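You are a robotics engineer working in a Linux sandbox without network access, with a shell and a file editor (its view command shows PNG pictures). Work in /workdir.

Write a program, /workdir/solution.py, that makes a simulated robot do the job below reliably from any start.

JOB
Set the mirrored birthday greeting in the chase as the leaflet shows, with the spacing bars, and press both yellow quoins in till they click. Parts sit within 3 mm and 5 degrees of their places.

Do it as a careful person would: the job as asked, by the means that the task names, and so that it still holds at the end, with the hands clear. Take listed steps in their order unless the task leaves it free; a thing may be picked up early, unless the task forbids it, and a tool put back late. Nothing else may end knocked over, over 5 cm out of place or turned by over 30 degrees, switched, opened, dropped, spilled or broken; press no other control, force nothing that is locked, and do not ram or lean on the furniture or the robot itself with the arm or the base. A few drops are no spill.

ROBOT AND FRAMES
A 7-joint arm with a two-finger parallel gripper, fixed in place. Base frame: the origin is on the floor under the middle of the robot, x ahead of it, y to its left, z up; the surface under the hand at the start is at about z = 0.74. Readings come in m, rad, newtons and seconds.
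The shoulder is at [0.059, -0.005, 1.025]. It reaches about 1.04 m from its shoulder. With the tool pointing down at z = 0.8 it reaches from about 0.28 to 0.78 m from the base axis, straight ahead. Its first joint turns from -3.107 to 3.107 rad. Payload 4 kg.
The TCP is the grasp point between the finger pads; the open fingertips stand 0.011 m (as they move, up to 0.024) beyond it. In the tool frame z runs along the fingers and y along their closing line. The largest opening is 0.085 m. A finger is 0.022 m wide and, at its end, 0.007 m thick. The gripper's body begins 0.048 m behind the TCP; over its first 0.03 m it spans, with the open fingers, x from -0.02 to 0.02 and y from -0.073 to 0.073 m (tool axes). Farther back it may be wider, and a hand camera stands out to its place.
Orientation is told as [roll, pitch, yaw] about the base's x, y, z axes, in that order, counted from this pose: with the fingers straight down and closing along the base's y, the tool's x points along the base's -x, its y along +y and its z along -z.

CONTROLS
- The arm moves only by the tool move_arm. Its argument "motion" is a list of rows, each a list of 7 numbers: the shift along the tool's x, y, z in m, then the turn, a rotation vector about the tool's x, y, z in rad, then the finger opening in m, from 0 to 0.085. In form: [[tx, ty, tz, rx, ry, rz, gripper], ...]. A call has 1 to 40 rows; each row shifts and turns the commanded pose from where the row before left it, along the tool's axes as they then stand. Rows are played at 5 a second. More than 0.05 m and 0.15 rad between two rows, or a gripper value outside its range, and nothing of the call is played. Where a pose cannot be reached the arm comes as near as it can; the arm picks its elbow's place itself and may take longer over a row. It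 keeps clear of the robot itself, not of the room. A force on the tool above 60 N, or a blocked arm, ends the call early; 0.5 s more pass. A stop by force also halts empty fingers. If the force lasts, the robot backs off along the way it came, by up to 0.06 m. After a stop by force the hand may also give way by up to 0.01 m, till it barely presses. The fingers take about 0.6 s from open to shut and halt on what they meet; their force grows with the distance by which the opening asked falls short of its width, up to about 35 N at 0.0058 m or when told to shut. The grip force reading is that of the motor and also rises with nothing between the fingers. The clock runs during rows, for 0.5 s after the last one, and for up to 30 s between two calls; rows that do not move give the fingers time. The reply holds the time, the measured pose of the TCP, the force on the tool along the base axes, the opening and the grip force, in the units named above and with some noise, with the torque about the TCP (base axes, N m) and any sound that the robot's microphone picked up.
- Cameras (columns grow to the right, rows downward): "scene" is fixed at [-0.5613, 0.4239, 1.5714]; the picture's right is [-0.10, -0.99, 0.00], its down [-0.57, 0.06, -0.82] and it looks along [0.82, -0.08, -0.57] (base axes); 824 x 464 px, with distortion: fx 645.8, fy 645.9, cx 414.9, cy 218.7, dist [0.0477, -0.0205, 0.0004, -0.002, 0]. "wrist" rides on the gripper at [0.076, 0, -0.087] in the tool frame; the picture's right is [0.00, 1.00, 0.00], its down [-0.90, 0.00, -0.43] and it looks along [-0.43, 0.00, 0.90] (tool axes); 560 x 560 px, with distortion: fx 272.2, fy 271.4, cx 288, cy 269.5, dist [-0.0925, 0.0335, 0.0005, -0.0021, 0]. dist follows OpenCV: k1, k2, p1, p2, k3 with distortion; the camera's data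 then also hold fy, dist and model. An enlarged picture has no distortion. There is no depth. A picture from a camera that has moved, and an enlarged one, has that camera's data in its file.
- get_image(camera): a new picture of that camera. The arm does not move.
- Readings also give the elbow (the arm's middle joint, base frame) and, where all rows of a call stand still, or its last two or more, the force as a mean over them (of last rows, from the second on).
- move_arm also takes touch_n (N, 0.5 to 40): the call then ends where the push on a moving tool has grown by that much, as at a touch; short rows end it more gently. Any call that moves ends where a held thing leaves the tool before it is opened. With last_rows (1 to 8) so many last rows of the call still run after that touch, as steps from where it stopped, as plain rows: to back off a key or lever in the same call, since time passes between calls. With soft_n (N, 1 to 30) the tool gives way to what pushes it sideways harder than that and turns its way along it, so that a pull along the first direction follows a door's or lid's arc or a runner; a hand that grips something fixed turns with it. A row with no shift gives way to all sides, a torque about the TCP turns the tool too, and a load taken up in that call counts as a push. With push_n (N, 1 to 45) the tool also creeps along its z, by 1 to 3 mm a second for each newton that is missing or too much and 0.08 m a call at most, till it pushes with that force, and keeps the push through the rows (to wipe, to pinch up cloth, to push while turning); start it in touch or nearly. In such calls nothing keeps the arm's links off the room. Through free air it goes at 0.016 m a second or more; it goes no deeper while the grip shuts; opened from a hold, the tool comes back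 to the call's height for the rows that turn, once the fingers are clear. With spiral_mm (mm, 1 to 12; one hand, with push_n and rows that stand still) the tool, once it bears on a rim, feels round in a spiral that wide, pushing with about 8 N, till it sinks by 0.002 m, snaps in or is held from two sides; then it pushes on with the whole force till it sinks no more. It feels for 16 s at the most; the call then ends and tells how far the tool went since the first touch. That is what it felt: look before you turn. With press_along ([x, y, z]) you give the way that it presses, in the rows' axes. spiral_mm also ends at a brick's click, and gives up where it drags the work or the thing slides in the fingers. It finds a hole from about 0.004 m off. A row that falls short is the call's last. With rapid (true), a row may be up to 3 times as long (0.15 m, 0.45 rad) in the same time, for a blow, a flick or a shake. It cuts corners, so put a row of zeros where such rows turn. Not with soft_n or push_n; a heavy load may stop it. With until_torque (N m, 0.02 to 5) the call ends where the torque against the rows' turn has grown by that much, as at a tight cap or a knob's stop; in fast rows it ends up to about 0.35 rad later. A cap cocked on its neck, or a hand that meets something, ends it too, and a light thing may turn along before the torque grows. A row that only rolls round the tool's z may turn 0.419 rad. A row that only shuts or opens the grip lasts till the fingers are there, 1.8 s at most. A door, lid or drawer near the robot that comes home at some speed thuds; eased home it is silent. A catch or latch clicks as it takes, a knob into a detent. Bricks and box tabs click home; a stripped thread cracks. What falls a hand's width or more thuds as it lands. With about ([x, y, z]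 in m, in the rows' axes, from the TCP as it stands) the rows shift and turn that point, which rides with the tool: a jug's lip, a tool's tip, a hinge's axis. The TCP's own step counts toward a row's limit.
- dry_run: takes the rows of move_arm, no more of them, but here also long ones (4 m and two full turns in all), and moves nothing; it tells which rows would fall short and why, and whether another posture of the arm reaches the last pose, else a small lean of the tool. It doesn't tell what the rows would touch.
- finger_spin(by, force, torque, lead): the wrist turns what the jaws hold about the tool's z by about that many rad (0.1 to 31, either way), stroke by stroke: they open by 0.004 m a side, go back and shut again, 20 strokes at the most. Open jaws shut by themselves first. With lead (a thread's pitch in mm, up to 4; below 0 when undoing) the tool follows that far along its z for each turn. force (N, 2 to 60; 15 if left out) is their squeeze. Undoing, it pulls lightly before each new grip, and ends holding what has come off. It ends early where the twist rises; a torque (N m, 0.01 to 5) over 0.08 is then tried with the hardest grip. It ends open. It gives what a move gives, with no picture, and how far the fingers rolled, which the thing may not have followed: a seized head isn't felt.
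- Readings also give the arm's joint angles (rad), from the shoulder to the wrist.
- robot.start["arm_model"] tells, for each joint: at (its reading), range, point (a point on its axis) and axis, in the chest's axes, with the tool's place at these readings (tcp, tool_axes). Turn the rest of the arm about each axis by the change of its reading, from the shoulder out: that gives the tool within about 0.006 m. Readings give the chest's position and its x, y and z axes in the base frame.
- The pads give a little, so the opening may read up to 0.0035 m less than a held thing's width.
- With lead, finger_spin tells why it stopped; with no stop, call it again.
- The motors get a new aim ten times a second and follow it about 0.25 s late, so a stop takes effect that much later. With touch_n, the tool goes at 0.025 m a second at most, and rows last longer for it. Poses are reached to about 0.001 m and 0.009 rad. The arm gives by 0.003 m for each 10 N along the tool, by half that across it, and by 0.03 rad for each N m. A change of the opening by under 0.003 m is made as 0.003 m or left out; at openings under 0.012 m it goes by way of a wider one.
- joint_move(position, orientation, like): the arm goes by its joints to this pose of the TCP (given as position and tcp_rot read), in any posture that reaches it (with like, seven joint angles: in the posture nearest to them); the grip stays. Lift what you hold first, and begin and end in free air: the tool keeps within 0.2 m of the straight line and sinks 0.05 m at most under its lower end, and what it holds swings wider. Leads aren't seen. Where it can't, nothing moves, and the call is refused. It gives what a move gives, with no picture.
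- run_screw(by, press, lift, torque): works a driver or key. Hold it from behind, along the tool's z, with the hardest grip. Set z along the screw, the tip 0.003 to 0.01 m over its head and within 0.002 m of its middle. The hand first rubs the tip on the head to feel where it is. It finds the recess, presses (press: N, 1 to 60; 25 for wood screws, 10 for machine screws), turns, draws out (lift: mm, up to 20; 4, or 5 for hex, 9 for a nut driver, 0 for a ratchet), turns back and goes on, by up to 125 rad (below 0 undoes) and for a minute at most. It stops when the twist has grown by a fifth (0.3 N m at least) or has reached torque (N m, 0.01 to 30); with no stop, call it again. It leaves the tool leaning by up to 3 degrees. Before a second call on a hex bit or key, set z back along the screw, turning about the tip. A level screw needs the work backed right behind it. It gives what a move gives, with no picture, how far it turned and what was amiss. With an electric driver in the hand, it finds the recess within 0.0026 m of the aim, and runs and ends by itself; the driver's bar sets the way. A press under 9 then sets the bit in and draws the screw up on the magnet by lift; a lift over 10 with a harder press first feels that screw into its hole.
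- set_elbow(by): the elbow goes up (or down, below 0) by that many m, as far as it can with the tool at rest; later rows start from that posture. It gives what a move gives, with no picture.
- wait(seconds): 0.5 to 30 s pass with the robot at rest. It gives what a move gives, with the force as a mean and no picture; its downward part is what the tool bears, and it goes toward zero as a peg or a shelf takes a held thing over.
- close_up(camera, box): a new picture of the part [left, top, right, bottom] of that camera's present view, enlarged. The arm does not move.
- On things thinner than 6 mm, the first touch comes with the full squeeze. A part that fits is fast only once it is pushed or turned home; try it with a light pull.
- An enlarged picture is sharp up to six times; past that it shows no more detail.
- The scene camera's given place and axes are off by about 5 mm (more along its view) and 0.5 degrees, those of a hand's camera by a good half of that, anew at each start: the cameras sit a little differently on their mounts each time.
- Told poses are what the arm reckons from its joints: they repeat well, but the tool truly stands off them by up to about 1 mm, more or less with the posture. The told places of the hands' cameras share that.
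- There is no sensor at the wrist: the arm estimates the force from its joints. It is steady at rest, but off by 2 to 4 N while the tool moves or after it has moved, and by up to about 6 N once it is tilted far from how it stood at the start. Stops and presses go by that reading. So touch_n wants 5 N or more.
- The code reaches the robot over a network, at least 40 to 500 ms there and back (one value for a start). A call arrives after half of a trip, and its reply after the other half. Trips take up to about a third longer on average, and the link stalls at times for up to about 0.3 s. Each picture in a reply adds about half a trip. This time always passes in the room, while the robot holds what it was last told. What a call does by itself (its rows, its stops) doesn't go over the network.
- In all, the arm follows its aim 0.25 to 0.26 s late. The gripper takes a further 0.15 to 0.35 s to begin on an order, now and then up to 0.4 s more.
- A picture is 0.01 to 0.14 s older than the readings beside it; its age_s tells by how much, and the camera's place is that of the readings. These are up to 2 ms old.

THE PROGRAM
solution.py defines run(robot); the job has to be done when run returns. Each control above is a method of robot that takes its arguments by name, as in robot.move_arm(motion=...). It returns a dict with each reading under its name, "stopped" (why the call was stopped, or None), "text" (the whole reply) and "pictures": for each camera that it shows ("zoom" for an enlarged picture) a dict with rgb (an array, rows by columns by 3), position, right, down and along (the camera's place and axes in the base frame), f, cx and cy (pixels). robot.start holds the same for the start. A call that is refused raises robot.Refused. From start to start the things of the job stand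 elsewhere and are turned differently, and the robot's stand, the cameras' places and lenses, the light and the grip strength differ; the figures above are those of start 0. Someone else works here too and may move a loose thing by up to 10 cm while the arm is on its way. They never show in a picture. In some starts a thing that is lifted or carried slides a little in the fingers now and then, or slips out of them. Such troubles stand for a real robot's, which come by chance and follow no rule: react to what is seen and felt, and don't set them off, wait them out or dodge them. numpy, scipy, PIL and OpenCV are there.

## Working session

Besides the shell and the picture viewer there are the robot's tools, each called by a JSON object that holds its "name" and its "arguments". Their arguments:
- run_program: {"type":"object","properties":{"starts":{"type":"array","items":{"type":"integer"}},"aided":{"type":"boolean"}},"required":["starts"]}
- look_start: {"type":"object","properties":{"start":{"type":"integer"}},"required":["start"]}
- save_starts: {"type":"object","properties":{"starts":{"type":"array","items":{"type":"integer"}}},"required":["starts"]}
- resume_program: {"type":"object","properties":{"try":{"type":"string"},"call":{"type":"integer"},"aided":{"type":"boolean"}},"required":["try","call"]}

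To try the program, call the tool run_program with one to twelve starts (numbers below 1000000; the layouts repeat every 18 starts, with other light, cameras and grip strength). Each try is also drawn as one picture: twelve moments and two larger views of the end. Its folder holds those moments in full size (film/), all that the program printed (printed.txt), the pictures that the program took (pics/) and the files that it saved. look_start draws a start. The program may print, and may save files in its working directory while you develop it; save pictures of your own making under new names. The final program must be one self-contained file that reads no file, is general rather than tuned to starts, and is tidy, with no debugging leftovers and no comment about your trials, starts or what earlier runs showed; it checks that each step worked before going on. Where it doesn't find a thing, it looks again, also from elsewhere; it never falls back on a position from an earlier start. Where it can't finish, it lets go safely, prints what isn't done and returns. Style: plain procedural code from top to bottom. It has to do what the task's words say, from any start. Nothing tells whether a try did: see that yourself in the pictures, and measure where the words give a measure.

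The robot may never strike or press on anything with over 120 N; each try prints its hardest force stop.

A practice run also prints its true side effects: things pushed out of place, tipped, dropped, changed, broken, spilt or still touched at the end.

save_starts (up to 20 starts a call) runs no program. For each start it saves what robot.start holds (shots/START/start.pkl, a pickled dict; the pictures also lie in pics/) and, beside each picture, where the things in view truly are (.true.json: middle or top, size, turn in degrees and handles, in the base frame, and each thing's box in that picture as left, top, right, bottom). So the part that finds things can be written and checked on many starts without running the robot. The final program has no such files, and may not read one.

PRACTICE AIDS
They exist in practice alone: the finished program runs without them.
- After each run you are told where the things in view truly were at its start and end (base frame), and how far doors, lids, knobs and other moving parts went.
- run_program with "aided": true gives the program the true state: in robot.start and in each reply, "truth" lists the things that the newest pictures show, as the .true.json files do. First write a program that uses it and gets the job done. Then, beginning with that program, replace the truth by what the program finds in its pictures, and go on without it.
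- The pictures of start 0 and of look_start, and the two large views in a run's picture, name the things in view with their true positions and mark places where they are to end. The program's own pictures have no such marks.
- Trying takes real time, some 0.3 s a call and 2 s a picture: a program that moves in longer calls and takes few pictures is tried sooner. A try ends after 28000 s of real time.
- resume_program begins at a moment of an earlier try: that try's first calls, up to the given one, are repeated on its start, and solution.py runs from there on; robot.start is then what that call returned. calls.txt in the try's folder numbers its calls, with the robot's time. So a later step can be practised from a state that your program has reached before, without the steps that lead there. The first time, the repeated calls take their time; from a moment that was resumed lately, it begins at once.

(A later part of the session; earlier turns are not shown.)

```bash
cd /workdir/dev; cat p9_run.py p8_set.py
```

```text
# ---------------------------------------------------------------- the job

def get_ready():
    """Brings the elbow up, and finds the chase, the mats, the leaflet and the parts."""
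    first, elbow_up = SHOULDER + 0.42 * about_z(-1.0)[:, 0] + 0.1 * UP, [-1.0, 0.2, 0, 1.5, 0, 1.4, 0]
    call("joint_move", position=first.tolist(), orientation=[0.0, 0.0, np.pi - 1.0], like=elbow_up)
    for reach, span in ((0.62, 0.55), (0.52, 0.8), (0.7, 1.1)):
        S["mount"], S["tall"] = NO_SHIFT, []
        views = overview(reach)
        if views and any(gauge(rough) for rough in find_chase(views, between_mats(), span)[:4]):
            for mat in S["mats"]:
                scan(mat[1], 0.56)
            return inspect_chase()
    return False


def next_step():
    """Works on the first place that needs it, and looks at the outcome.  False when there is no more to do."""
    if unfinished() and S["draws"] < 4 and not is_handy(S["chase"]) and draw_chase():
        S["draws"] += 1
        return inspect_chase()
    for slot, thing in unfinished():
        if slot["steps"] > 19:
            return False
        if not thing and not fill(slot):
            slot["steps"] += 4
            overview(0.62)
        if thing and not push_home(thing, slot):
            if not needs_press(slot):
                continue
            press(thing, slot)
        slot["steps"] += 1
        return inspect_chase()
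    return False


def run(robot):
    S.update(robot=robot, reply=robot.start, tool=tool_pose(robot.start), aim=tool_pose(robot.start),
             lens=robot.start["pictures"]["wrist"], opening=OPEN, held=None, table=0.74, tall=[], things=[],
             slots=forme(), missed=[], tipped=[], felt=0.0, filled=0, locked=0, draws=0)
    if not get_ready():
        print("Not done: the chase and the mats were not found, so nothing is set.")
        return
    while next_step():
        pass
    rise()
    left = ", ".join(name_of(slot["kind"]) for slot, _ in unfinished())
    print(f"Not done: {left}." if left else "The forme is set and both quoins have clicked.")


# ---------------------------------------------------------------- setting the forme

# Where a part is lowered into the chase, from its place, to leave room for the fingers; and the step by which
# that spot is varied when the part doesn't go in.  In mm.
ENTRY = {"brown bar": ((-5, -17), (-1, -1)), "red bar": ((1.1, -19), (-0.6, 0)), "silver bar": ((1, -15), (0.8, 0)),
         "quoin": ((0, -0.5), (0, 0.4)), **dict.fromkeys(TYPE, ((-7, -12), (-1.5, -1)))}
# A part that fits closely is led in along one side of its gap: that side, the tilt toward it, and the height
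# of the part's leading edge over the floor while it moves up to that side.
GUIDE = {"red bar": (X, 0.0, 0.0175), "silver bar": (X, 0.07, 0.009), "quoin": (-Y, 0.3, 0.0115)}
# How far a part may stay short of its place: at first, after several pushes, and once it can't be pushed any more.
SNUG, LOOSE, LIMIT = 0.7 * MM, 2.2 * MM, 3 * MM


def forme():
    """The parts in the leaflet's order: the middle of each in the chase, and the ways in which it is pushed there."""
    slots = []

    def add(kinds, right, top, ways):
        for kind in kinds:
            half = SHAPES[kind]["half"]
            place = np.array([right * MM, top * MM, FLOOR - SHAPES["chase"]["half"][2]]) + half * [-1, -1, 1]
            slots.append({"kind": kind, "place": place, "ways": ways, "play": SNUG, "steps": 0, "presses": 0})
            right -= 2 * half[0] / MM

    add(ROWS[0], 98.5, 57.6, (Y, X))
    add(["brown bar"], 98.5, 21.6, (Y, X))
    add(ROWS[1], 98.5, 9.6, (Y, X))
    add(["red bar"], -81.6, 57.6, (Y,))
    add(["silver bar"], 97.5, -26.4, (Y,))
    add(["quoin"], 70, -41.1, (X, -X))
    add(["quoin"], -22, -41.1, (X, -X))
    return slots


def offsets(thing, slot):
    """How far the corners of a thing are from those of a place, in the axes of the chase."""
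    (R, centre), shape = in_chase(thing["pose"]), SHAPES[slot["kind"]]
    twins = shape["same"] + [about_z(np.pi)] * (slot["kind"] == "H")
    R = max((R @ twin for twin in twins), key=np.trace)
    return corners_of((R, centre, shape["half"])) - corners_of((LEVEL, slot["place"], shape["half"]))


def holders():
    """For each place, the part that lies flat at it or at its entry (a quoin: in the gap); None where there is none."""
    found = []
    for slot in S["slots"]:
        along = 0.06 * X * (slot["kind"] == "quoin")
        options = [(abs(off).max(), index) for index, thing in enumerate(S["things"])
                   if thing["kind"] == slot["kind"] and not any(thing is other for other in found)
                   for off in [offsets(thing, slot)]
                   if (off + along > [-0.016, -0.028, -0.003]).all() and (off - along < [0.008, 0.004, 0.003]).all()
                   and np.ptp(off, axis=0).max() < 0.011 + 0.09 * SHAPES[slot["kind"]]["half"].max()]
        found.append(S["things"][min(options)[1]] if options else None)
    return found


def count_filled():
    return sum(map(bool, holders()))


def loose_things():
    placed = holders()
    return [thing for thing in S["things"] if not any(thing is other for other in placed)]


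def way_in(held, seated, drop):
    """Poses of the tool from over the chase down to a drop above the pose that would seat the load on the floor."""
    way, tilt, height = GUIDE.get(held["kind"], (0 * X, 0.0, drop))
    half, ahead, level = SHAPES[held["kind"]]["half"], S["chase"][0] @ way, shifted(seated, height * UP)
    rim = joined(seated, held["pose"])[1] + abs(half @ way) * ahead + (WALL - FLOOR - half[2]) * UP
    lean = turn(tilt * np.cross(UP, ahead))
    leaning = joined((lean, rim - lean @ rim), level)
    apart = shifted(leaning, -2.5 * MM * ahead)
    return [shifted(apart, (0.027 - height) * UP), apart, leaning, level, shifted(seated, drop * UP)]


def can_let_go(pose, width, boxes):
    return all(clearance(pose, width + spare, boxes) > 0.6 * MM for spare in (3 * MM, 0))


def entry_for(slot, held, attempt=0):
    """A cost and the way in for a load at the entry to a place, as deep as the fingers can go; else None."""
    entry, step = np.array(ENTRY[slot["kind"]]) * MM
    middle = slot["place"] + [*(entry + attempt * step), 0]
    boxes, options = obstacles(joined(S["chase"], (LEVEL, middle))[1], 0.2), []
    for twin in SHAPES[slot["kind"]]["same"] if held["askew"] < 0.2 else ():
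        seated = joined(S["chase"], joined((twin, middle), inverse(held["pose"])))
        strain = awkwardness(seated) if seated[0][2, 2] < -0.8 else None
        centred = joined(seated, (LEVEL, held["pose"][1] * Y))
        drops = list(takewhile(lambda drop: can_let_go(shifted(centred, drop * UP), held["width"], boxes),
                               np.r_[9.5:5:-0.5, 4.5:0:-1] * MM if strain is not None else ()))
        poses = drops and way_in(held, seated, drops[-1])
        if poses and awkwardness(poses[0]) is not None and clearance(poses[1], held["width"], boxes) > 0:
            lined_up = held is S["held"] and is_at(poses[0], 0.03, 0.6)
            options.append((strain + 50 * drops[-1] - lined_up, poses))
    return min(options, key=lambda option: option[0], default=None)


def line_up(slot, attempt):
    """Brings the load over its entry, by a picture that shows both it and the chase.  Gives the way in, or None."""
    plan, measured = entry_for(slot, S["held"], attempt), False
    for _ in range(4):
        if not plan or not travel(plan[1][0], rest=1):
            return None
        view, boxes = load_view(), bodies(S["things"]) + moving_boxes(S["tool"])[-1:]
        measured = check_load(view) or measured or check_load_turned()
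        chase = fit("chase", S["chase"], [view], NEAR, stiffness([MM, MM, 1e-5, 1e-4, 1e-4, 0.003]), boxes)
        if not measured or match("chase", chase, [view], boxes) < 0.3:
            return None
        follow_chase(chase)
        plan = entry_for(slot, S["held"], attempt)
        if plan and is_at(plan[1][0], 5 * MM, 0.05):
            return move(plan[1][0]) and plan[1]
    return None


def enter(slot):
    """Lowers the load into the chase at the entry to its place and lets go.  False if it doesn't go in."""
    held = S["held"]
    for attempt in either_way(1, 2):
        poses = line_up(slot, attempt)
        if not poses:
            return False
        play([pose for a, b in zip(poses, poses[1:]) if norm(b[1] - a[1]) > 0.1 * MM
              for pose in line(a, b, 2 * MM, 0.04)], touch_n=9)
        if S["held"] and "bar" in held["kind"]:
            check_load(load_view())
        if not S["held"]:
            return False
        corners = corners_of(body(held["kind"], joined(S["tool"], held["pose"]), False))
        underside = np.sort(corners[:, 2])[:4] - S["table"]
        if underside.max() < WALL - 2 * MM and underside.mean() < WALL - 3 * MM:
            let_go(S["table"] + FLOOR)
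            return True
        print(f"The {name_of(held['kind'])} caught on its way in.")
        if not rise():
            return False
    return False


def push_for(thing, slot, way):
    """A push of a part toward its place: the opening, first pose and stroke of the fingers, and the part's gain."""
    half, overshoot = SHAPES[slot["kind"]]["half"], 0.8 * MM * (slot["kind"] != "quoin")
    length, ahead = max((slot["place"] - in_chase(thing["pose"])[1]) @ way, 0), S["chase"][0] @ way
    rear = thing["pose"][1] * [1, 1, 0] - abs(half @ way) * ahead + (S["table"] + FLOOR) * UP
    boxes, own = obstacles(rear, 0.2, thing), [body(thing["kind"], thing["pose"])]
    heading, least, best = work_heading(), np.inf, None
    spins, openings, shorts = (0, 0.5, -0.5, 1), (0, 0.055), (0, 0.007)
    heights = 0.004, 0.0095, 0.0147 if slot["kind"] == "quoin" else 0.0165
    options = [(0.2 * abs(spin) + 2 * opening + 15 * height + 25 * abs(side) + 100 * short,
                spin, opening, height, side, short)
               for spin, opening, height, short in product(spins, openings, heights, shorts)
               for side in either_way(0.002, 0.004, 0.007) if short + MM < length or not short]
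    for cost, spin, opening, height, side, short in sorted(options):
        R = tool_axes(heading + spin * np.pi)
        edge_on, bite = abs(R[:, 0] @ ahead) > 0.7, 2 * half[2] - height
        front = 0.011 if edge_on else opening / 2 + PAD
        touching = R, rear - front * ahead + side * np.cross(UP, ahead) + (height + fingertip(opening)) * UP
        strain = awkwardness(touching)
        if (cost > least or strain is None or bite < 2 * MM or (opening if edge_on else bite > 5 * MM)
                or clearance(shifted(touching, (length - (short or 1.5 * MM)) * ahead), opening, boxes) < 0.4 * MM):
            continue
        for gap in np.array([0.6, 1, 1.5, 2.5, 4]) * MM:
            first = shifted(touching, -gap * ahead)
            room = min(clearance(first, opening, boxes), gaps(finger_boxes(first, opening)[:2], own).min())
            total = cost + strain + 0.5 * ramp(room, 2.2 * MM, 0.4 * MM)
            if room > 0.4 * MM and total < least:
                least, best = total, (opening, first, (gap + length - (short or -overshoot)) * ahead, length - short)
    return best


def drag_from(thing, shift):
    """A pose of the closed fingertips over the top of a thing, with room to draw it by a level shift; else None."""
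    R, centre, half = body(thing["kind"], thing["pose"])
    boxes, upward = obstacles(centre, 0.25, thing), np.argmax(abs(R[2]))
    over = centre + (half[upward] / abs(R[2, upward]) + fingertip(0) + 2 * MM) * UP
    along = (R * half)[:, np.argmax(half * (np.arange(3) != upward))]
    heading, across = np.arctan2(along[1], along[0]), unit(np.cross(UP, along))
    shares = either_way(0.4, 0.7, 0.8) if abs(unit(shift) @ unit(along)) > 0.95 else [0]
    for share, side, spins in product(shares, either_way(0.0015, 0.003, 0.006, 0.009), ((0, 1), (0.5, -0.5))):
        options = []
        for spin in spins:
            first = tool_axes(heading + spin * np.pi), over + share * along + side * across
            ends = [shifted(first, part * shift - 2 * MM * UP) for part in (0, 1)]
            if all(awkwardness(pose) is not None and clearance(pose, 0, boxes) > 0.4 * MM for pose in ends):
                options.append((awkwardness(ends[0]), first))
        if options:
            return min(options, key=lambda option: option[0])[1]
    return None


def drag_for(thing, slot, way):
    """The same as a push, for a drag on a bar: along the rows to its place, else till there is room for a push."""
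    goal = slot["place"] if way[0] else SHAPES[slot["kind"]]["half"] + (9.5 * MM - INSIDE[1]) * Y
    length = (goal - in_chase(thing["pose"])[1]) @ way
    stroke = length * S["chase"][0] @ way
    first = "bar" in slot["kind"] and length > (0.5 + 2.5 * way[0]) * MM and drag_from(thing, stroke)
    return (0, first, stroke, length) if first else None


def slide(opening, first, stroke, bearing_down=0.0):
    """Makes a level stroke with the fingertips: a push from the side, or a drag that bears down on a top."""
    if not reach_down(first, opening):
        return False
    if bearing_down:
        move(shifted(first, -6 * MM * UP), MM, touch_n=6)
        first = shifted(S["tool"], -bearing_down * UP)
    last = shifted(first, stroke)
    back = last if bearing_down else shifted(last, -min(norm(stroke), 4 * MM) * unit(stroke))
    play([first] + line(first, last, 2 * MM) + [last, last, back])
    rise()
    return True


def shortfall(thing, slot, way):
    return -(offsets(thing, slot) @ way).min()


def push_home(thing, slot):
    """Pushes a part against its neighbours, in each way in which it is short.  False if there is no room."""
    tried = False
    for way in slot["ways"]:
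        if shortfall(thing, slot, way) <= slot["play"]:
            continue
        push = push_for(thing, slot, way)
        plan = push or drag_for(thing, slot, way)
        if not plan:
            continue
        tried, (opening, first, stroke, gain) = True, plan
        if not slide(opening, first, stroke, 0.0 if push else (1.5 + 0.3 * slot["steps"]) * MM):
            return True
        R, centre = in_chase(thing["pose"])
        thing["pose"] = joined(S["chase"], (max(QUARTER_TURNS, key=lambda Q: np.trace(Q.T @ R)), centre + gain * way))
        if shortfall(thing, slot, way) > LOOSE:
            return True
    slot["play"] = min(slot["play"] + 0.3 * MM, LOOSE) if tried else LIMIT
    return tried


def can_work_at(pose):
    return wrist_turn(pose, 0.009) is not None and all(clearance(pose, 0.02, [box]) > 0 for box in S["tall"])


def is_handy(chase):
    """Whether the hand can work all over a chase that lies so, and lean out over a far wall with a quoin."""
    R, centre = chase
    heading, lean = np.arctan2(R[1, 0], R[0, 0]), GUIDE["quoin"][1] * R[:, 0] * (R[:, 1] @ outward(centre) < 0)
    work = [(corner, 0 * lean) for corner in oblong(-0.105, 0.09, -0.05, 0.045)]
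    work += [((x, -0.057), lean) for x in (-0.046, 0.046)]
    return all(any(can_work_at((tool_axes(heading + spin, leaning), centre + R @ [*point, height]))
                   for spin in (0, np.pi)) for (point, leaning), height in product(work, (0.025, 0.06)))


def draw_chase():
    """Slides a chase that lies out of easy reach to the nearest handy spot, by the inside of its leading wall."""
    R, centre = S["chase"]
    boxes = S["mats"] + S["tall"] + bodies(thing for thing in S["things"] if not is_over_chase(thing["pose"][1]))
    for distance, angle in product(np.arange(0.02, 0.125, 0.01), either_way(*np.arange(0.3, 3.1, 0.3))):
        way = about_z(angle) @ -outward(centre)
        inside = centre + way / (abs(way @ R[:, :2]) / (INSIDE - 0.015)).max()
        first = tool_axes(work_heading()), inside + fingertip(0) * UP
        if (all(is_handy(shifted(S["chase"], (distance - spare) * way)) for spare in (0, 0.012))
                and not any(overlaps("chase", (R, centre + share * distance * way), boxes, MM) for share in (0.5, 1))
                and clearance(first, 0, obstacles(inside, 0.2)) > MM):
            if reach_down(first, 0):
                last = shifted(first, (distance + 4 * MM) * way + 4 * MM * UP)
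                play(line(first, last, 3 * MM) + [last, shifted(last, -6 * MM * way)], touch_n=35)
                rise()
                follow_chase(shifted(S["chase"], distance * way))
            return True
    return False


def needs_press(slot):
    """Whether a quoin is yet to lock.  Where it is in doubt which one hasn't, they are pressed in turn."""
    presses = [other["presses"] for other, thing in zip(S["slots"], holders()) if thing and other["kind"] == "quoin"]
    return slot["kind"] == "quoin" and S["locked"] < len(presses) and slot["presses"] == min(presses)


def press(thing, slot):
    """Presses on a quoin, harder and harder, till it clicks."""
    top, locked = thing["pose"][1] + SHAPES["quoin"]["half"][2] * UP, S["locked"]
    if reach_down((tool_axes(work_heading()), top + (fingertip(0) + 1.5 * MM) * UP), 0):
        for force in (15, 30, 45):
            if S["locked"] <= locked:
                call("move_arm", motion=[[0.0] * 7] * 10, push_n=force)
        rise()
    slot["presses"] += 1
    if S["locked"] > locked:
        slot["play"] = LIMIT


def is_home(thing, slot):
    return bool(thing) and all(shortfall(thing, slot, way) <= slot["play"] for way in slot["ways"])


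def unfinished():
    """The places that are not done, each with the part that lies at it."""
    return [(slot, thing) for slot, thing in zip(S["slots"], holders())
            if not is_home(thing, slot) or needs_press(slot)]


def neighbours(thing):
    """The loose parts that may be in the way of a grip on a thing, the nearest first."""
    others = [other for other in loose_things() if other is not thing and other["merit"] > 0.4]
    apart = gaps(bodies([thing]), bodies(others))[0] if others else []
    return [others[index] for index in np.argsort(apart) if apart[index] < 0.04]


def roomier_spots(thing):
    """Level shifts that a thing is free to make and that would leave more room to grip it, the best first."""
    kind, pose = thing["kind"], thing["pose"]
    foot = bottom(body(kind, pose)) + 3 * MM
    boxes = [box for box in obstacles(pose[1], 0.25, thing) if 2 * box[1][2] - bottom(box) > foot]
    plain = [(grip, held["width"] + 8 * MM) for cost, grip, held in grips(kind, pose)
             if cost < 1 and not held["askew"] and awkwardness(grip) is not None][:40]

    def apart(shift):
        return gaps([body(kind, shifted(pose, shift), False)], boxes).min()

    def worth(shift):
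        room = max(clearance(shifted(grip, shift), opening, boxes) for grip, opening in plain)
        return min(room, 5 * MM) - 0.03 * norm(shift)

    if not boxes or not plain:
        return []
    level, least = pose[0][:, np.argmin(abs(pose[0][2]))] * [1, 1, 0], min(apart(0 * UP), MM) - MM
    rays = [np.outer(np.arange(4, 41, 4) * MM, about_z(step * np.pi / 8) @ level) for step in range(16)]
    free = [shift for ray in rays for shift in takewhile(lambda shift: apart(shift) > least, ray)]
    gains = np.array([worth(shift) for shift in free]) - worth(0 * UP)
    return [free[index] for index in np.argsort(-gains) if gains[index] > MM]


def drag(thing, shift):
    """Draws a loose thing along by its top.  False if there is no room for the fingers."""
    first = drag_from(thing, shift)
    if first and slide(0, first, shift, 1.5 * MM):
        thing["pose"] = shifted(thing["pose"], shift)
    return bool(first)


def pinch_out(thing):
    """Works on a red bar that has rolled into its channel on its side.  False if it isn't that, or can't be reached.

    Only a lip stands over the wall, so it is drawn out and off the wall till a leaning fingertip can dip in behind it.
    """
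    kind, (R, centre) = thing["kind"], in_chase(thing["pose"])
    off = np.array([-86.5, -7, 4]) * MM - centre
    if kind != "red bar" or abs(R[2, 0]) < 0.98 or (abs(off) > [0.006, 0.03, 0.002]).any():
        return False
    if off[0] > 2.3 * MM or abs(off[1]) > 5 * MM:
        shift = S["chase"][0] @ (off * [1, 1, 0])
        return not overlaps(kind, shifted(thing["pose"], shift), obstacles(thing["pose"][1], 0.1, thing)) and drag(
            thing, shift)
    tip = np.array([centre[0] - 0.6 * MM, -0.041, 6.2 * MM])
    leaning = [tool_axes(heading, 0.35 * Y) for heading in (np.pi / 2, -np.pi / 2)]
    poses = [joined(S["chase"], (Q, tip - fingertip(0.016) * Q[:, 2])) for Q in leaning]
    pose = min((pose for pose in poses if awkwardness(pose) is not None), key=awkwardness, default=None)
    if pose:
        load = joined(inverse(pose), thing["pose"])
        pick(thing, pose, 0.022, {"kind": kind, "pose": load, "width": 0.014, "askew": 0.35})
        lay_aside()
    return bool(pose)


def fill(slot):
    """Clears a stray part out of the chase, or else fetches the part for a place.  False if there is no way to."""
    strays = [other for other in loose_things() if is_over_chase(other["pose"][1])]
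    thing = examine(strays[0]) if strays else find(slot["kind"])
    if slot["kind"] == "silver bar":
        S["felt"] = None
    if not thing or not any(thing is other for other in loose_things()):
        return bool(strays or thing)
    if pinch_out(thing):
        return True
    wanted = thing["kind"] == slot["kind"]
    taken = take(thing, wanted and (lambda held: entry_for(slot, held)))
    if taken and wanted and enter(slot):
        slot["play"] = LOOSE - MM if slot["kind"] == "quoin" else SNUG
    for other in neighbours(thing):
        if taken is None:
            taken = take(other, None)
    lay_aside()
    return taken is not None or any(drag(thing, shift) for shift in roomier_spots(thing))
```

```bash
cd /workdir/dev; ./mk.sh dbg.py; cat p0_head.py p2_vision.py
```

```text
2177 /workdir/solution.py
"""Sets the mirrored greeting "HAPPY BIRTHDAY" in the printer's chase and locks it with the quoins.

Lengths are in metres unless marked MM.  A pose is (R, p): axes as columns and a position, in the base
frame.  A box is (R, centre, half sizes).  The frame of the chase has its origin in the middle of the
chase, z up and the yellow marks on the -y wall; every part has those same axes when it is in place.
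"""
from functools import lru_cache
from itertools import combinations, product, takewhile

import cv2
import numpy as np
from scipy.spatial.transform import Rotation

MM = 0.001
X, Y, UP = LEVEL = np.eye(3)
NO_SHIFT = LEVEL, np.zeros(3)
S = {}  # what is known about the robot and the table


# ---------------------------------------------------------------- geometry

def turn(vector):
    return cv2.Rodrigues(np.asarray(vector, float))[0]


def turn_vector(R):
    return Rotation.from_matrix(R).as_rotvec()


def about_z(angle):
    return turn(angle * UP)


def dot(a, b):
    return np.einsum("...i,...i", a, b)


def norm(v):
    return np.sqrt(dot(v, v))


def unit(v):
    return v / np.maximum(norm(v), 1e-12)[..., None]


def wrap(angle):
    return (angle + np.pi) % (2 * np.pi) - np.pi


def ramp(value, zero, one):
    return np.minimum(np.maximum((value - zero) / (one - zero), 0), 1)


def either_way(*values):
    return [0] + [sign * value for value in values for sign in (1, -1)]


def level_shifts(*steps):
    """A square grid of shifts, the shortest first."""
    return sorted(np.array(list(product(either_way(*steps), either_way(*steps), [0]))), key=norm)


def turn_between(a, b):
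    axis = np.cross(a, b)
    return turn(unit(axis) * np.arctan2(norm(axis), a @ b))


def joined(outer, inner):
    return outer[0] @ inner[0], outer[1] + outer[0] @ inner[1]


def inverse(pose):
    return pose[0].T, -pose[1] @ pose[0]


def shifted(pose, shift):
    return pose[0], pose[1] + shift


def box_between(pose, low, high):
    low, high = np.minimum(low, high), np.maximum(low, high)
    return pose[0], pose[1] + pose[0] @ (low + high) / 2, (high - low) / 2


def stacked(boxes):
    return [np.array(column) for column in zip(*boxes)]


def gaps(boxes, others):
    """Table of the distances between two lists of boxes, by separating axes; below 0 they overlap."""
    (A, a, half_a), (B, b, half_b) = stacked(boxes), stacked(others)
    between = b[None] - a[:, None]
    table = np.maximum(
        (abs(between @ A) - half_a[:, None]).max(-1) - norm(half_b)[None],
        (abs(between.swapaxes(0, 1) @ B) - half_b[:, None]).max(-1).T - norm(half_a)[:, None])
    i, j = np.nonzero(table < 0.03)
    rows_a, rows_b = A[i].swapaxes(1, 2), B[j].swapaxes(1, 2)
    crossed = np.cross(rows_a[:, :, None], rows_b[:, None]).reshape(-1, 9, 3)
    axes = np.concatenate([rows_a, rows_b, unit(crossed + 1e-6 * rows_a[:, :1])], axis=1)
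    table[i, j] = (abs(axes @ between[i, j, :, None]) - abs(axes @ A[i]) @ half_a[i, :, None]
                   - abs(axes @ B[j]) @ half_b[j, :, None]).max((1, 2), initial=-1.0)
    return table


def hidden(points, eye, boxes):
    """Which points lie behind one of the boxes, seen from the eye."""
    R, centre, half = stacked(boxes)
    start = np.einsum("bi,bij->jb", eye - centre, R)[..., None]
    rays = R.transpose(2, 0, 1) @ (points - eye).T + 1e-12
    a, b = (-half.T[..., None] - start) / rays, (half.T[..., None] - start) / rays
    enter, leave = np.minimum(a, b).max(0), np.maximum(a, b).min(0)
    return ((enter < leave) & (leave > 0) & (enter < 1 - 1.5 * MM / norm(points - eye))).any(0)


def corners_of(box):
    return box[1] + np.array(list(product((-1, 1), repeat=3))) * box[2] @ box[0].T


def bottom(box):
    return box[1][2] - abs(box[0][2]) @ box[2]


# ---------------------------------------------------------------- the kit, as the leaflet shows it

def bowl(x, top, bottom, depth):
    t = np.linspace(0, np.pi, 9)
    return list(zip(x - depth * np.sin(t), (top + bottom + (top - bottom) * np.cos(t)) / 2))


def counter(stem, x, top, bottom, depth):
    return [(stem, top), *bowl(x, top, bottom, depth), (stem, bottom)]


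def both_halves(half):
    return half + [(-x, y) for x, y in half[::-1]]


def oblong(x0, x1, y0, y1):
    return [(x0, y0), (x1, y0), (x1, y1), (x0, y1)]


# Width of the block, outline of the raised letter and its holes, in mm.
TYPE = {
    "*": (30, both_halves([(0, 12.8), (3.4, 3.7), (13.1, 3.3), (5.5, -2.8), (8.1, -12.2), (0, -6.8)])),
    "H": (24, both_halves([(5.2, 3), (5.2, 15), (10.25, 15), (10.25, -15), (5.2, -15), (5.2, -2)])),
    "A": (27, both_halves([(3, 15), (11.75, -15), (7, -15), (4.6, -7.4)]), both_halves([(0, 9.8), (3.4, -2.7)])),
    "Y": (26, both_halves([(0, 2.4), (6.1, 15), (11.25, 15), (2.5, -2.6), (2.5, -15)])),
    "T": (20, both_halves([(8.25, 15), (8.25, 10.2), (2.05, 10.2), (2.05, -15)])),
    "I": (12, oblong(-3.25, 3.25, -15, 15)),
    "D": (25, counter(10.75, 1.2, 15, -15, 11.9), counter(5.9, 1.2, 10.2, -10.2, 6.6)),
    "P": (21, [(8.75, -15), *counter(8.75, -0.8, 15, -4.4, 8)[:-1], (4.3, -4.4), (4.3, -15)],
          counter(4.3, -0.8, 10.1, 0.4, 3.5)),
    "R": (23, [(9.75, -15), *counter(9.75, -0.8, 15, -3.8, 7.7)[:8], (-3.9, -2.8), (-9.75, -15), (-4.8, -15),
               (0.3, -3.8), (5.4, -3.8), (5.4, -15)], counter(5.4, -0.8, 10.1, 1, 3.3)),
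    "B": (22, [*counter(9.25, -1.2, 15, -1.2, 6.9)[:8], (-4.8, 0.8), *counter(9.25, -1.5, 2.2, -15, 7.75)[3:]],
          counter(4.8, -0.6, 10.4, 2.7, 3.2), counter(4.8, -1.2, -1.7, -10.4, 3.7)),
}
ROWS = ("*HAPPY*", "BIRTHDAY")
INSIDE = np.array([98.5, 57.6]) * MM  # half the opening of the chase
FLOOR = 6 * MM                        # its floor, over the table
WALL = 20 * MM                        # top of its walls, over the table
GAP = -42 * MM * Y                    # middle of the strip that the rows leave free in it
MAT = 9 * MM                          # top of the mats, over the table
RIM, CREASE, MARK, TOP = range(4)     # edges: against the background, within one colour, round a marking, of a top
QUARTER_TURNS = [np.round(R) for R in Rotation.create_group("O").as_matrix()]


def edge_points(a, b):
    count = int(np.clip(round(norm(b - a) / (3 * MM)), 1, 14))
    return a + (np.arange(count)[:, None] + 0.7) / (count + 0.4) * (b - a)


def box_edges(half):
    edges = []
    for along in range(3):
        i, j = (along + 1) % 3, (along + 2) % 3
        for a, b in product((LEVEL[i], -LEVEL[i]), (LEVEL[j], -LEVEL[j])):
            ends = (a + b - LEVEL[along]) * half, (a + b + LEVEL[along]) * half
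            edges += [(p, LEVEL[along], [2 * half[j] * a, 2 * half[i] * b], a + b, RIM) for p in edge_points(*ends)]
    return edges


def top_edges(polygon, height, sort, outward):
    corners = np.c_[polygon, np.full(len(polygon), height)]
    following = np.roll(corners, -1, axis=0)
    sense = (-1 if outward else 1) * np.sign(np.cross(corners, following)[:, 2].sum())
    return [(p, unit(b - a), [UP, UP], sense * np.cross(UP, unit(b - a)), sort)
            for a, b in zip(corners, following) if norm(b - a) > MM for p in edge_points(a, b)]


def face_spots(half, faces):
    """Points spread over faces of a box, and the normals there."""
    ticks = [np.linspace(MM - h, h - MM, int(np.clip(h / MM, 4, 18))) for h in half]
    return stacked((spot, side * LEVEL[axis]) for axis, side in faces
                   for spot in product(*ticks[:axis], [side * half[axis]], *ticks[axis + 1:]))


def on_stamp(points):
    return 128 + 5 * points[..., :2] / MM


def make_shape(size, colour, marks=(), holes=(), lines=(), relief=0.0, either_way=False, shiny=False):
    """A box of one colour with markings on its top.  A shiny one shows its top only: its sides mirror the table."""
    half = np.array(size) * MM / 2
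    marks, holes, lines = ([np.array(polygon) * MM for polygon in polygons] for polygons in (marks, holes, lines))
    edges = top_edges(oblong(-1, 1, -1, 1) * half[:2], half[2], TOP, True) if shiny else box_edges(half)
    for polygons, sort, outward in ((marks, MARK, False), (holes, MARK, True), (lines, CREASE, False)):
        edges += [edge for polygon in polygons for edge in top_edges(polygon, half[2], sort, outward)]
    same = [R for R in QUARTER_TURNS if np.allclose(abs(R) @ half, half)
            and (R[2, 2] > 0 or not (marks or shiny)) and (R[0, 0] > 0 or not marks or either_way)]
    turns = [LEVEL]
    for R in [] if shiny or lines else QUARTER_TURNS:
        if not any(np.allclose(R @ twin, other) for twin in same for other in turns):
            turns.append(R)
    stamp = np.zeros((256, 256), np.float32)
    cv2.fillPoly(stamp, [np.int32(16 * on_stamp(polygon)) for polygon in marks + holes], 1, shift=4)
    shape = dict(zip(("points", "along", "faces", "away", "sort"), stacked(edges)))
    shape.update(zip(("spots", "normals"), face_spots(half, [(2, 1)] if shiny else product(range(3), (-1, 1)))))
    return dict(shape, half=half, colour=colour, drawn=marks + holes + lines, relief=relief * MM, same=same,
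                turns=turns, stamp=cv2.GaussianBlur(stamp, (0, 0), 2))


SHAPES = {letter: make_shape((width, 36, 21), "wood", [outer], holes, relief=2, either_way=letter == "I")
          for letter, (width, outer, *holes) in TYPE.items()}
SHAPES["brown bar"] = make_shape((179, 12, 14), "brown")
SHAPES["red bar"] = make_shape((16, 84, 14), "red")
SHAPES["silver bar"] = make_shape((195, 14, 14), "grey", shiny=True)
SHAPES["quoin"] = make_shape((48, 16, 17), "yellow", [oblong(-19, 19, -1.1, 1.1)], either_way=True)
SHAPES["chase"] = make_shape((225, 143.2, 20), "grey", [oblong(20, 72, -68.1, -61.1), oblong(-72, -20, -68.1, -61.1)],
                             lines=[oblong(-98.5, 98.5, -57.6, 57.6)], relief=0.8)
KIT = [*ROWS[0], "brown bar", *ROWS[1], "red bar", "silver bar", "quoin", "quoin"]  # in the order of setting


def name_of(kind):
    return "star block" if kind == "*" else f"letter {kind}" if kind in TYPE else kind


def body(kind, pose, raised=True):
    half = SHAPES[kind]["half"]
    return box_between(pose, -half, half + raised * SHAPES[kind]["relief"] * UP)


def chase_boxes(pose):
    half = SHAPES["chase"]["half"]
    boxes = [box_between(pose, -half, [*half[:2], FLOOR - half[2]])]
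    for side in (-1, 1):
        boxes.append(box_between(pose, [side * INSIDE[0], -half[1], -half[2]], half * [side, 1, 1]))
        boxes.append(box_between(pose, [-half[0], side * INSIDE[1], -half[2]], half * [1, side, 1]))
    return boxes


# ---------------------------------------------------------------- the hand

DOWN = np.diag([-1.0, 1.0, -1.0])  # tool axes at roll = pitch = yaw = 0
CAMERA_AT = np.array([0.076, 0.0, -0.087])
CAMERA_AXES = np.array([[0, -0.903, -0.43], [1, 0, 0], [0, -0.43, 0.903]])  # right, down and along, as columns
OPEN = 0.085
PAD = 7 * MM


def fingertip(opening):
    """How far the fingertips stand beyond the TCP."""
    return np.sqrt(0.0575 ** 2 - (opening / 2 - 0.0057) ** 2) - 0.033


def finger_boxes(pose, opening):
    """The two pads first, then the brackets and links behind them."""
    tip, inner = fingertip(opening), opening / 2
    pieces = ((0.011, 0.0, PAD, 0.0, 0.038), (0.011, PAD, 0.012, 0.006, 0.02), (0.013, PAD, 0.02, 0.02, 0.04),
              (0.02, 0.0, 0.03, 0.04, 0.07))
    return [box_between(pose, [-wide, side * (inner + y0), tip - z1], [wide, side * (inner + y1), tip - z0])
            for wide, y0, y1, z0, z1 in pieces for side in (-1, 1)]


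def hand_boxes(pose, opening):
    return finger_boxes(pose, opening) + [
        box_between(pose, [-0.02, -0.073, -0.078], [0.02, 0.073, -0.048]),
        box_between(pose, [-0.042, -0.062, -0.13], [0.042, 0.062, -0.078]),
        box_between(pose, [-0.047, -0.047, -0.35], [0.047, 0.047, -0.13]),
        box_between(pose, [0.04, -0.048, -0.13], [0.102, 0.048, -0.076])]


# ---------------------------------------------------------------- pictures

STEPS = np.linspace(-1, 1, 21)
BURNT_OUT = 245  # a channel that reads more than this may truly be brighter still


def view_of(picture, hand=()):
    """A picture with its camera, and a mask that leaves out the boxes of the fingers."""
    u, _, v = np.linalg.svd(np.array([picture[key] for key in ("right", "down", "along")]).T)
    told = u @ v, np.array(picture["position"], float)
    image = cv2.GaussianBlur(picture["rgb"].astype(np.float32), (0, 0), 0.7)
    view = {"image": image, "told": told, "pose": joined(told, S["mount"]),
            "f": picture["f"], "centre": np.array([picture["cx"], picture["cy"]])}
    view["mask"] = cv2.erode(uncovered(view, hand), np.ones((5, 5)), borderValue=0)
    return view


def uncovered(view, boxes):
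    mask = np.ones(view["image"].shape[:2], np.uint8)
    for box in boxes:
        cv2.fillConvexPoly(mask, cv2.convexHull(np.int32(np.clip(project(view, corners_of(box)), -3000, 3000))), 0)
    return mask


def project(view, points):
    R, eye = view["pose"]
    q = (points - eye) @ R
    return q[..., :2] / np.maximum(q[..., 2:], 1e-3) * view["f"] + view["centre"]


def framed(view, pixels):
    return sample(view["mask"], pixels if pixels.ndim == 3 else pixels[None]).reshape(pixels.shape[:-1]) > 0


def sample(image, pixels):
    return cv2.remap(image, pixels.astype(np.float32), None, cv2.INTER_LINEAR, borderMode=cv2.BORDER_REPLICATE)


def tint(rgb):
    logs = np.log(rgb + 4)
    return logs[..., :2] - logs[..., 1:]


def table_tint(views):
    """The colour cast of some pictures: that of their bright, nearly grey surfaces, where these aren't burnt out."""
    pixels = np.concatenate([view["image"][view["image"].max(-1) < BURNT_OUT] for view in views])
    light, tints = pixels.mean(-1), tint(pixels)
    return np.median(tints[(light > np.percentile(light, 55)) & (abs(tints).max(-1) < 0.2)], axis=0)


def likeness(rgb, colour):
    """How much pixels look like one of the colours of the kit, from 0 to 1, whatever their brightness."""
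    tints = tint(rgb) - S["white"].astype(np.float32)
    red, yellow = np.moveaxis(np.where(rgb[..., :2] < BURNT_OUT, tints, np.maximum(tints, 0)), -1, 0)
    redder_than_wood = red - 0.05 - 0.35 * yellow
    if colour == "wood":
        return ramp(yellow, 0.07, 0.2) * ramp(yellow, 0.65, 0.52) * ramp(abs(redder_than_wood), 0.16, 0.08)
    if colour == "yellow":
        return ramp(yellow, 0.3, 0.55) * ramp(redder_than_wood, 0.0, -0.06)
    if colour == "red":
        return ramp(red - yellow, 0.2, 0.42)
    if colour == "brown":
        return ramp(redder_than_wood, 0.04, 0.11) * ramp(yellow, 0.03, 0.11) * ramp(red - yellow, 0.35, 0.22)
    if colour == "green":
        return ramp(red, -0.07, -0.13) * ramp(yellow, -0.08, -0.02)
    return ramp(abs(red), 0.14, 0.07) * ramp(abs(yellow + 0.03), 0.18, 0.1)


def outline(shape, pose, view, boxes):
    """The edge points that a view shows, the way across each edge away from the shape's colour, and their sorts."""
    R, centre = pose
    eye = view["pose"][1]
    rays = unit((eye - centre) @ R - shape["points"])
    widths = dot(shape["faces"], rays[:, None])
    across = unit(np.cross(shape["along"], rays))
    across *= np.sign(dot(across, shape["away"]))[:, None]
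    on_box = shape["sort"] == RIM
    crease = on_box & (widths.min(-1) > max(MM, 3 * norm(eye - centre) / view["f"]))
    shown = np.where(on_box, crease | (widths[:, 0] * widths[:, 1] < 0), widths[:, 0] > 0.3)
    raised = (shape["sort"] == MARK) & (dot(rays, shape["away"]) > 0)
    points = (shape["points"] + shape["relief"] * raised[:, None] * UP) @ R.T + centre
    shown &= framed(view, project(view, points))
    if boxes and shown.any():
        shown[shown] = ~hidden(points[shown], eye, boxes)
    return points[shown], across[shown] @ R.T, np.where(crease, CREASE, shape["sort"])[shown]


def find_edges(shape, pose, view, radius, boxes):
    """Searches across the expected edges.  Gives for each point the offset of the best edge and how well it suits."""
    points, across, sort = outline(shape, pose, view, boxes)
    if len(points) < 4:
        return None
    pixel = norm(view["pose"][1] - pose[1]) / view["f"]
    step = max(radius / 7, 0.5 * pixel)
    middle = project(view, points)
    ends = project(view, points + 10 * step * across) - middle
    rgb = sample(view["image"], middle[:, None] + STEPS[:, None] * ends[:, None])
    slope = norm(rgb[:, 3:-1] - rgb[:, 1:-3]) / (rgb.mean((1, 2))[:, None] + 20)
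    own = likeness(rgb, shape["colour"])
    own = np.pad(own, ((0, 0), (2, 2)), mode="edge")
    inside, outside = own[:, :-8], own[:, 8:]
    sort_ = sort[:, None]
    suits = inside * np.where(sort_ == MARK, 1 - outside, np.where(sort_ == CREASE, 0.5 * outside, 1 - 0.6 * outside))
    offsets = np.arange(-8, 9) * step
    best = np.argmax((slope * (0.1 + suits) * np.exp(-0.5 * (offsets / radius) ** 2))[:, 1:-1], axis=1) + 1
    rows = np.arange(len(best))
    for _ in range(2):
        best = np.clip(best + np.argmax(slope[rows[:, None], best[:, None] + [-1, 0, 1]], axis=1) - 1, 1, 15)
    a, b, c = (slope[rows, best + k] for k in (-1, 0, 1))
    offset = offsets[best] + step * np.clip(0.5 * (a - c) / np.minimum(a - 2 * b + c, -1e-6), -1, 1)
    colour = np.where(sort == MARK, suits[rows, best], inside[rows, best])
    return points, across, offset, ramp(b, 0.02, 0.12) * (0.1 + 0.9 * colour), sort


def edge_equations(shape, pose, view, radius, boxes):
    """Weighted equations for a shift and turn of the shape that would bring its edges onto those seen."""
    found = find_edges(shape, pose, view, radius, boxes)
    if found is None:
        return np.zeros((0, 6)), np.zeros(0)
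    points, across, offset, merit, sort = found
    weight = np.sqrt(merit * np.where(sort == CREASE, 0.4, 1) / (1 + (3 * offset / radius) ** 2)) / radius
    return np.c_[across, np.cross(points - pose[1], across)] * weight[:, None], offset * weight


def stiffness(spread, axes=LEVEL):
    return np.kron(np.eye(2), axes.T) / np.array(spread)[:, None]


FREE = stiffness([0.02, 0.02, 0.02, 1, 1, 1])
UPRIGHT = stiffness([0.02, 0.02, 0.02, 1e-4, 1e-4, 1])
LYING = stiffness([0.02, 0.02, 1e-5, 1e-4, 1e-4, 1])
# How far a fit searches for edges in each of its rounds, in mm.
ROUGH, WIDE, NEAR = (10, 8, 6, 5, 4, 3, 2, 1.4, 1, 1), (4, 4, 3, 3, 2, 2, 1.4, 1, 1), (2.5, 2, 1.4, 1, 0.7, 0.7)


def fit(kind, pose, views, radii, held_by=FREE, boxes=()):
    """Moves a pose until the edges of the shape lie on those in the views; held_by ties it to where it began."""
    (R, centre), boxes = pose, list(boxes)
    for radius in radii:
        rows = [edge_equations(SHAPES[kind], (R, centre), view, radius * MM, boxes) for view in views]
        back = np.r_[pose[1] - centre, turn_vector(pose[0] @ R.T)]
        A = np.vstack([row[0] for row in rows] + [held_by, 2 * FREE])
        b = np.concatenate([row[1] for row in rows] + [held_by @ back, np.zeros(6)])
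        change = np.linalg.solve(A.T @ A, A.T @ b)
        R, centre = turn(change[3:]) @ R, centre + change[:3]
    return R, centre


def remount(mount, views):
    S["mount"] = mount
    for view in views:
        view["pose"] = joined(view["told"], mount)


def calibrate(pose, mount, views, radii, held_by):
    """Fits the chase and the mounting of the hand's camera together.  Gives the chase, and keeps the mounting."""
    R, centre = pose
    remount(mount, views)
    for radius in radii:
        A = [np.c_[held_by, np.zeros((6, 6))], np.c_[np.zeros((6, 6)), stiffness([0.004] * 3 + [0.01] * 3)]]
        b = [held_by @ np.r_[pose[1] - centre, turn_vector(pose[0] @ R.T)],
             -A[1][:, 6:] @ np.r_[mount[1], turn_vector(mount[0])]]
        for view in views:
            rows, wanted = edge_equations(SHAPES["chase"], (R, centre), view, radius * MM, [])
            axes, eye = view["pose"]
            about_eye = rows[:, 3:] + np.cross(centre - eye, rows[:, :3])
            A.append(np.c_[rows, -rows[:, :3] @ axes, -about_eye @ axes])
            b.append(wanted)
        change = np.linalg.lstsq(np.vstack(A), np.concatenate(b), rcond=None)[0]
        R, centre = turn(change[3:6]) @ R, centre + change[:3]
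        mount = joined(mount, (turn(change[9:]), change[6:9]))
        remount(mount, views)
    return R, centre


def match(kind, pose, views, boxes=()):
    """The share of the outline and of the markings that the views bear out; the ends of long things count most."""
    shape, borne, total = SHAPES[kind], 0.0, 2.0
    lengthwise, ends = pose[0][:, np.argmax(shape["half"])], 2 if kind == "chase" else "bar" in kind
    for view in views:
        play = 0.3 * MM + 0.001 * norm(view["pose"][1] - pose[1])
        found = find_edges(shape, pose, view, 1.5 * play, list(boxes))
        if found:
            _, across, offset, merit, sort = found
            weight = np.where(sort == CREASE, 0.3, 1) * (1 + ends * abs(across @ lengthwise))
            borne += weight @ (merit * np.exp(-0.5 * (offset / play) ** 2))
            total += weight.sum()
    return borne / total


def misfit(kind, pose, views, boxes=()):
    """The share of the faces in view that lack the shape's colour, or that have it where the marking should be."""
    shape, (R, centre), wrong, total = SHAPES[kind], pose, 0.0, 1e-9
    for view in views:
        rays = unit((view["pose"][1] - centre) @ R - shape["spots"])
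        facing = dot(rays, shape["normals"])
        points = shape["spots"] @ R.T + centre
        pixels = project(view, points)
        shown = (facing > 0.2) & framed(view, pixels)
        if shown.any() and boxes:
            shown[shown] = ~hidden(points[shown], view["pose"][1], boxes)
        if shown.any():
            up_to_relief = shape["relief"] * rays[shown] / np.maximum(rays[shown, 2:], 0.2)
            passed = np.array([shape["spots"][shown] + share * up_to_relief for share in (0, 0.5, 1)])
            marked = sample(shape["stamp"], on_stamp(passed)).max(0) * (shape["normals"][shown, 2] > 0)
            own = ramp(likeness(sample(view["image"], pixels[None, shown]), shape["colour"])[0], 0.1, 0.5)
            weight = facing[shown] * (2 * marked - 1) ** 2
            wrong += weight @ abs(own + marked - 1)
            total += weight.sum()
    return wrong / total


def roughness(kind, pose, views, boxes):
    """The sharpest step in brightness on the top of a long bar near its ends, where it should be smooth."""
    half, steps = SHAPES[kind]["half"], [0.0]
    for view, end in product(views, (-1, 1)) if half[0] > 0.05 else ():
        points = pose[1] + (half * [end, 0, 1] - end * np.arange(2.5, 22, 0.5)[:, None] * MM * X) @ pose[0].T
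        pixels = project(view, points)
        shown = framed(view, pixels) & ~(hidden(points, view["pose"][1], boxes) if boxes else np.False_)
        light = np.log(sample(view["image"], pixels[None])[0].mean(-1) + 10)
        steps.append(np.max(abs(light[4:] - light[:-4]) * shown[4:] * shown[:-4]))
    return max(steps)
```

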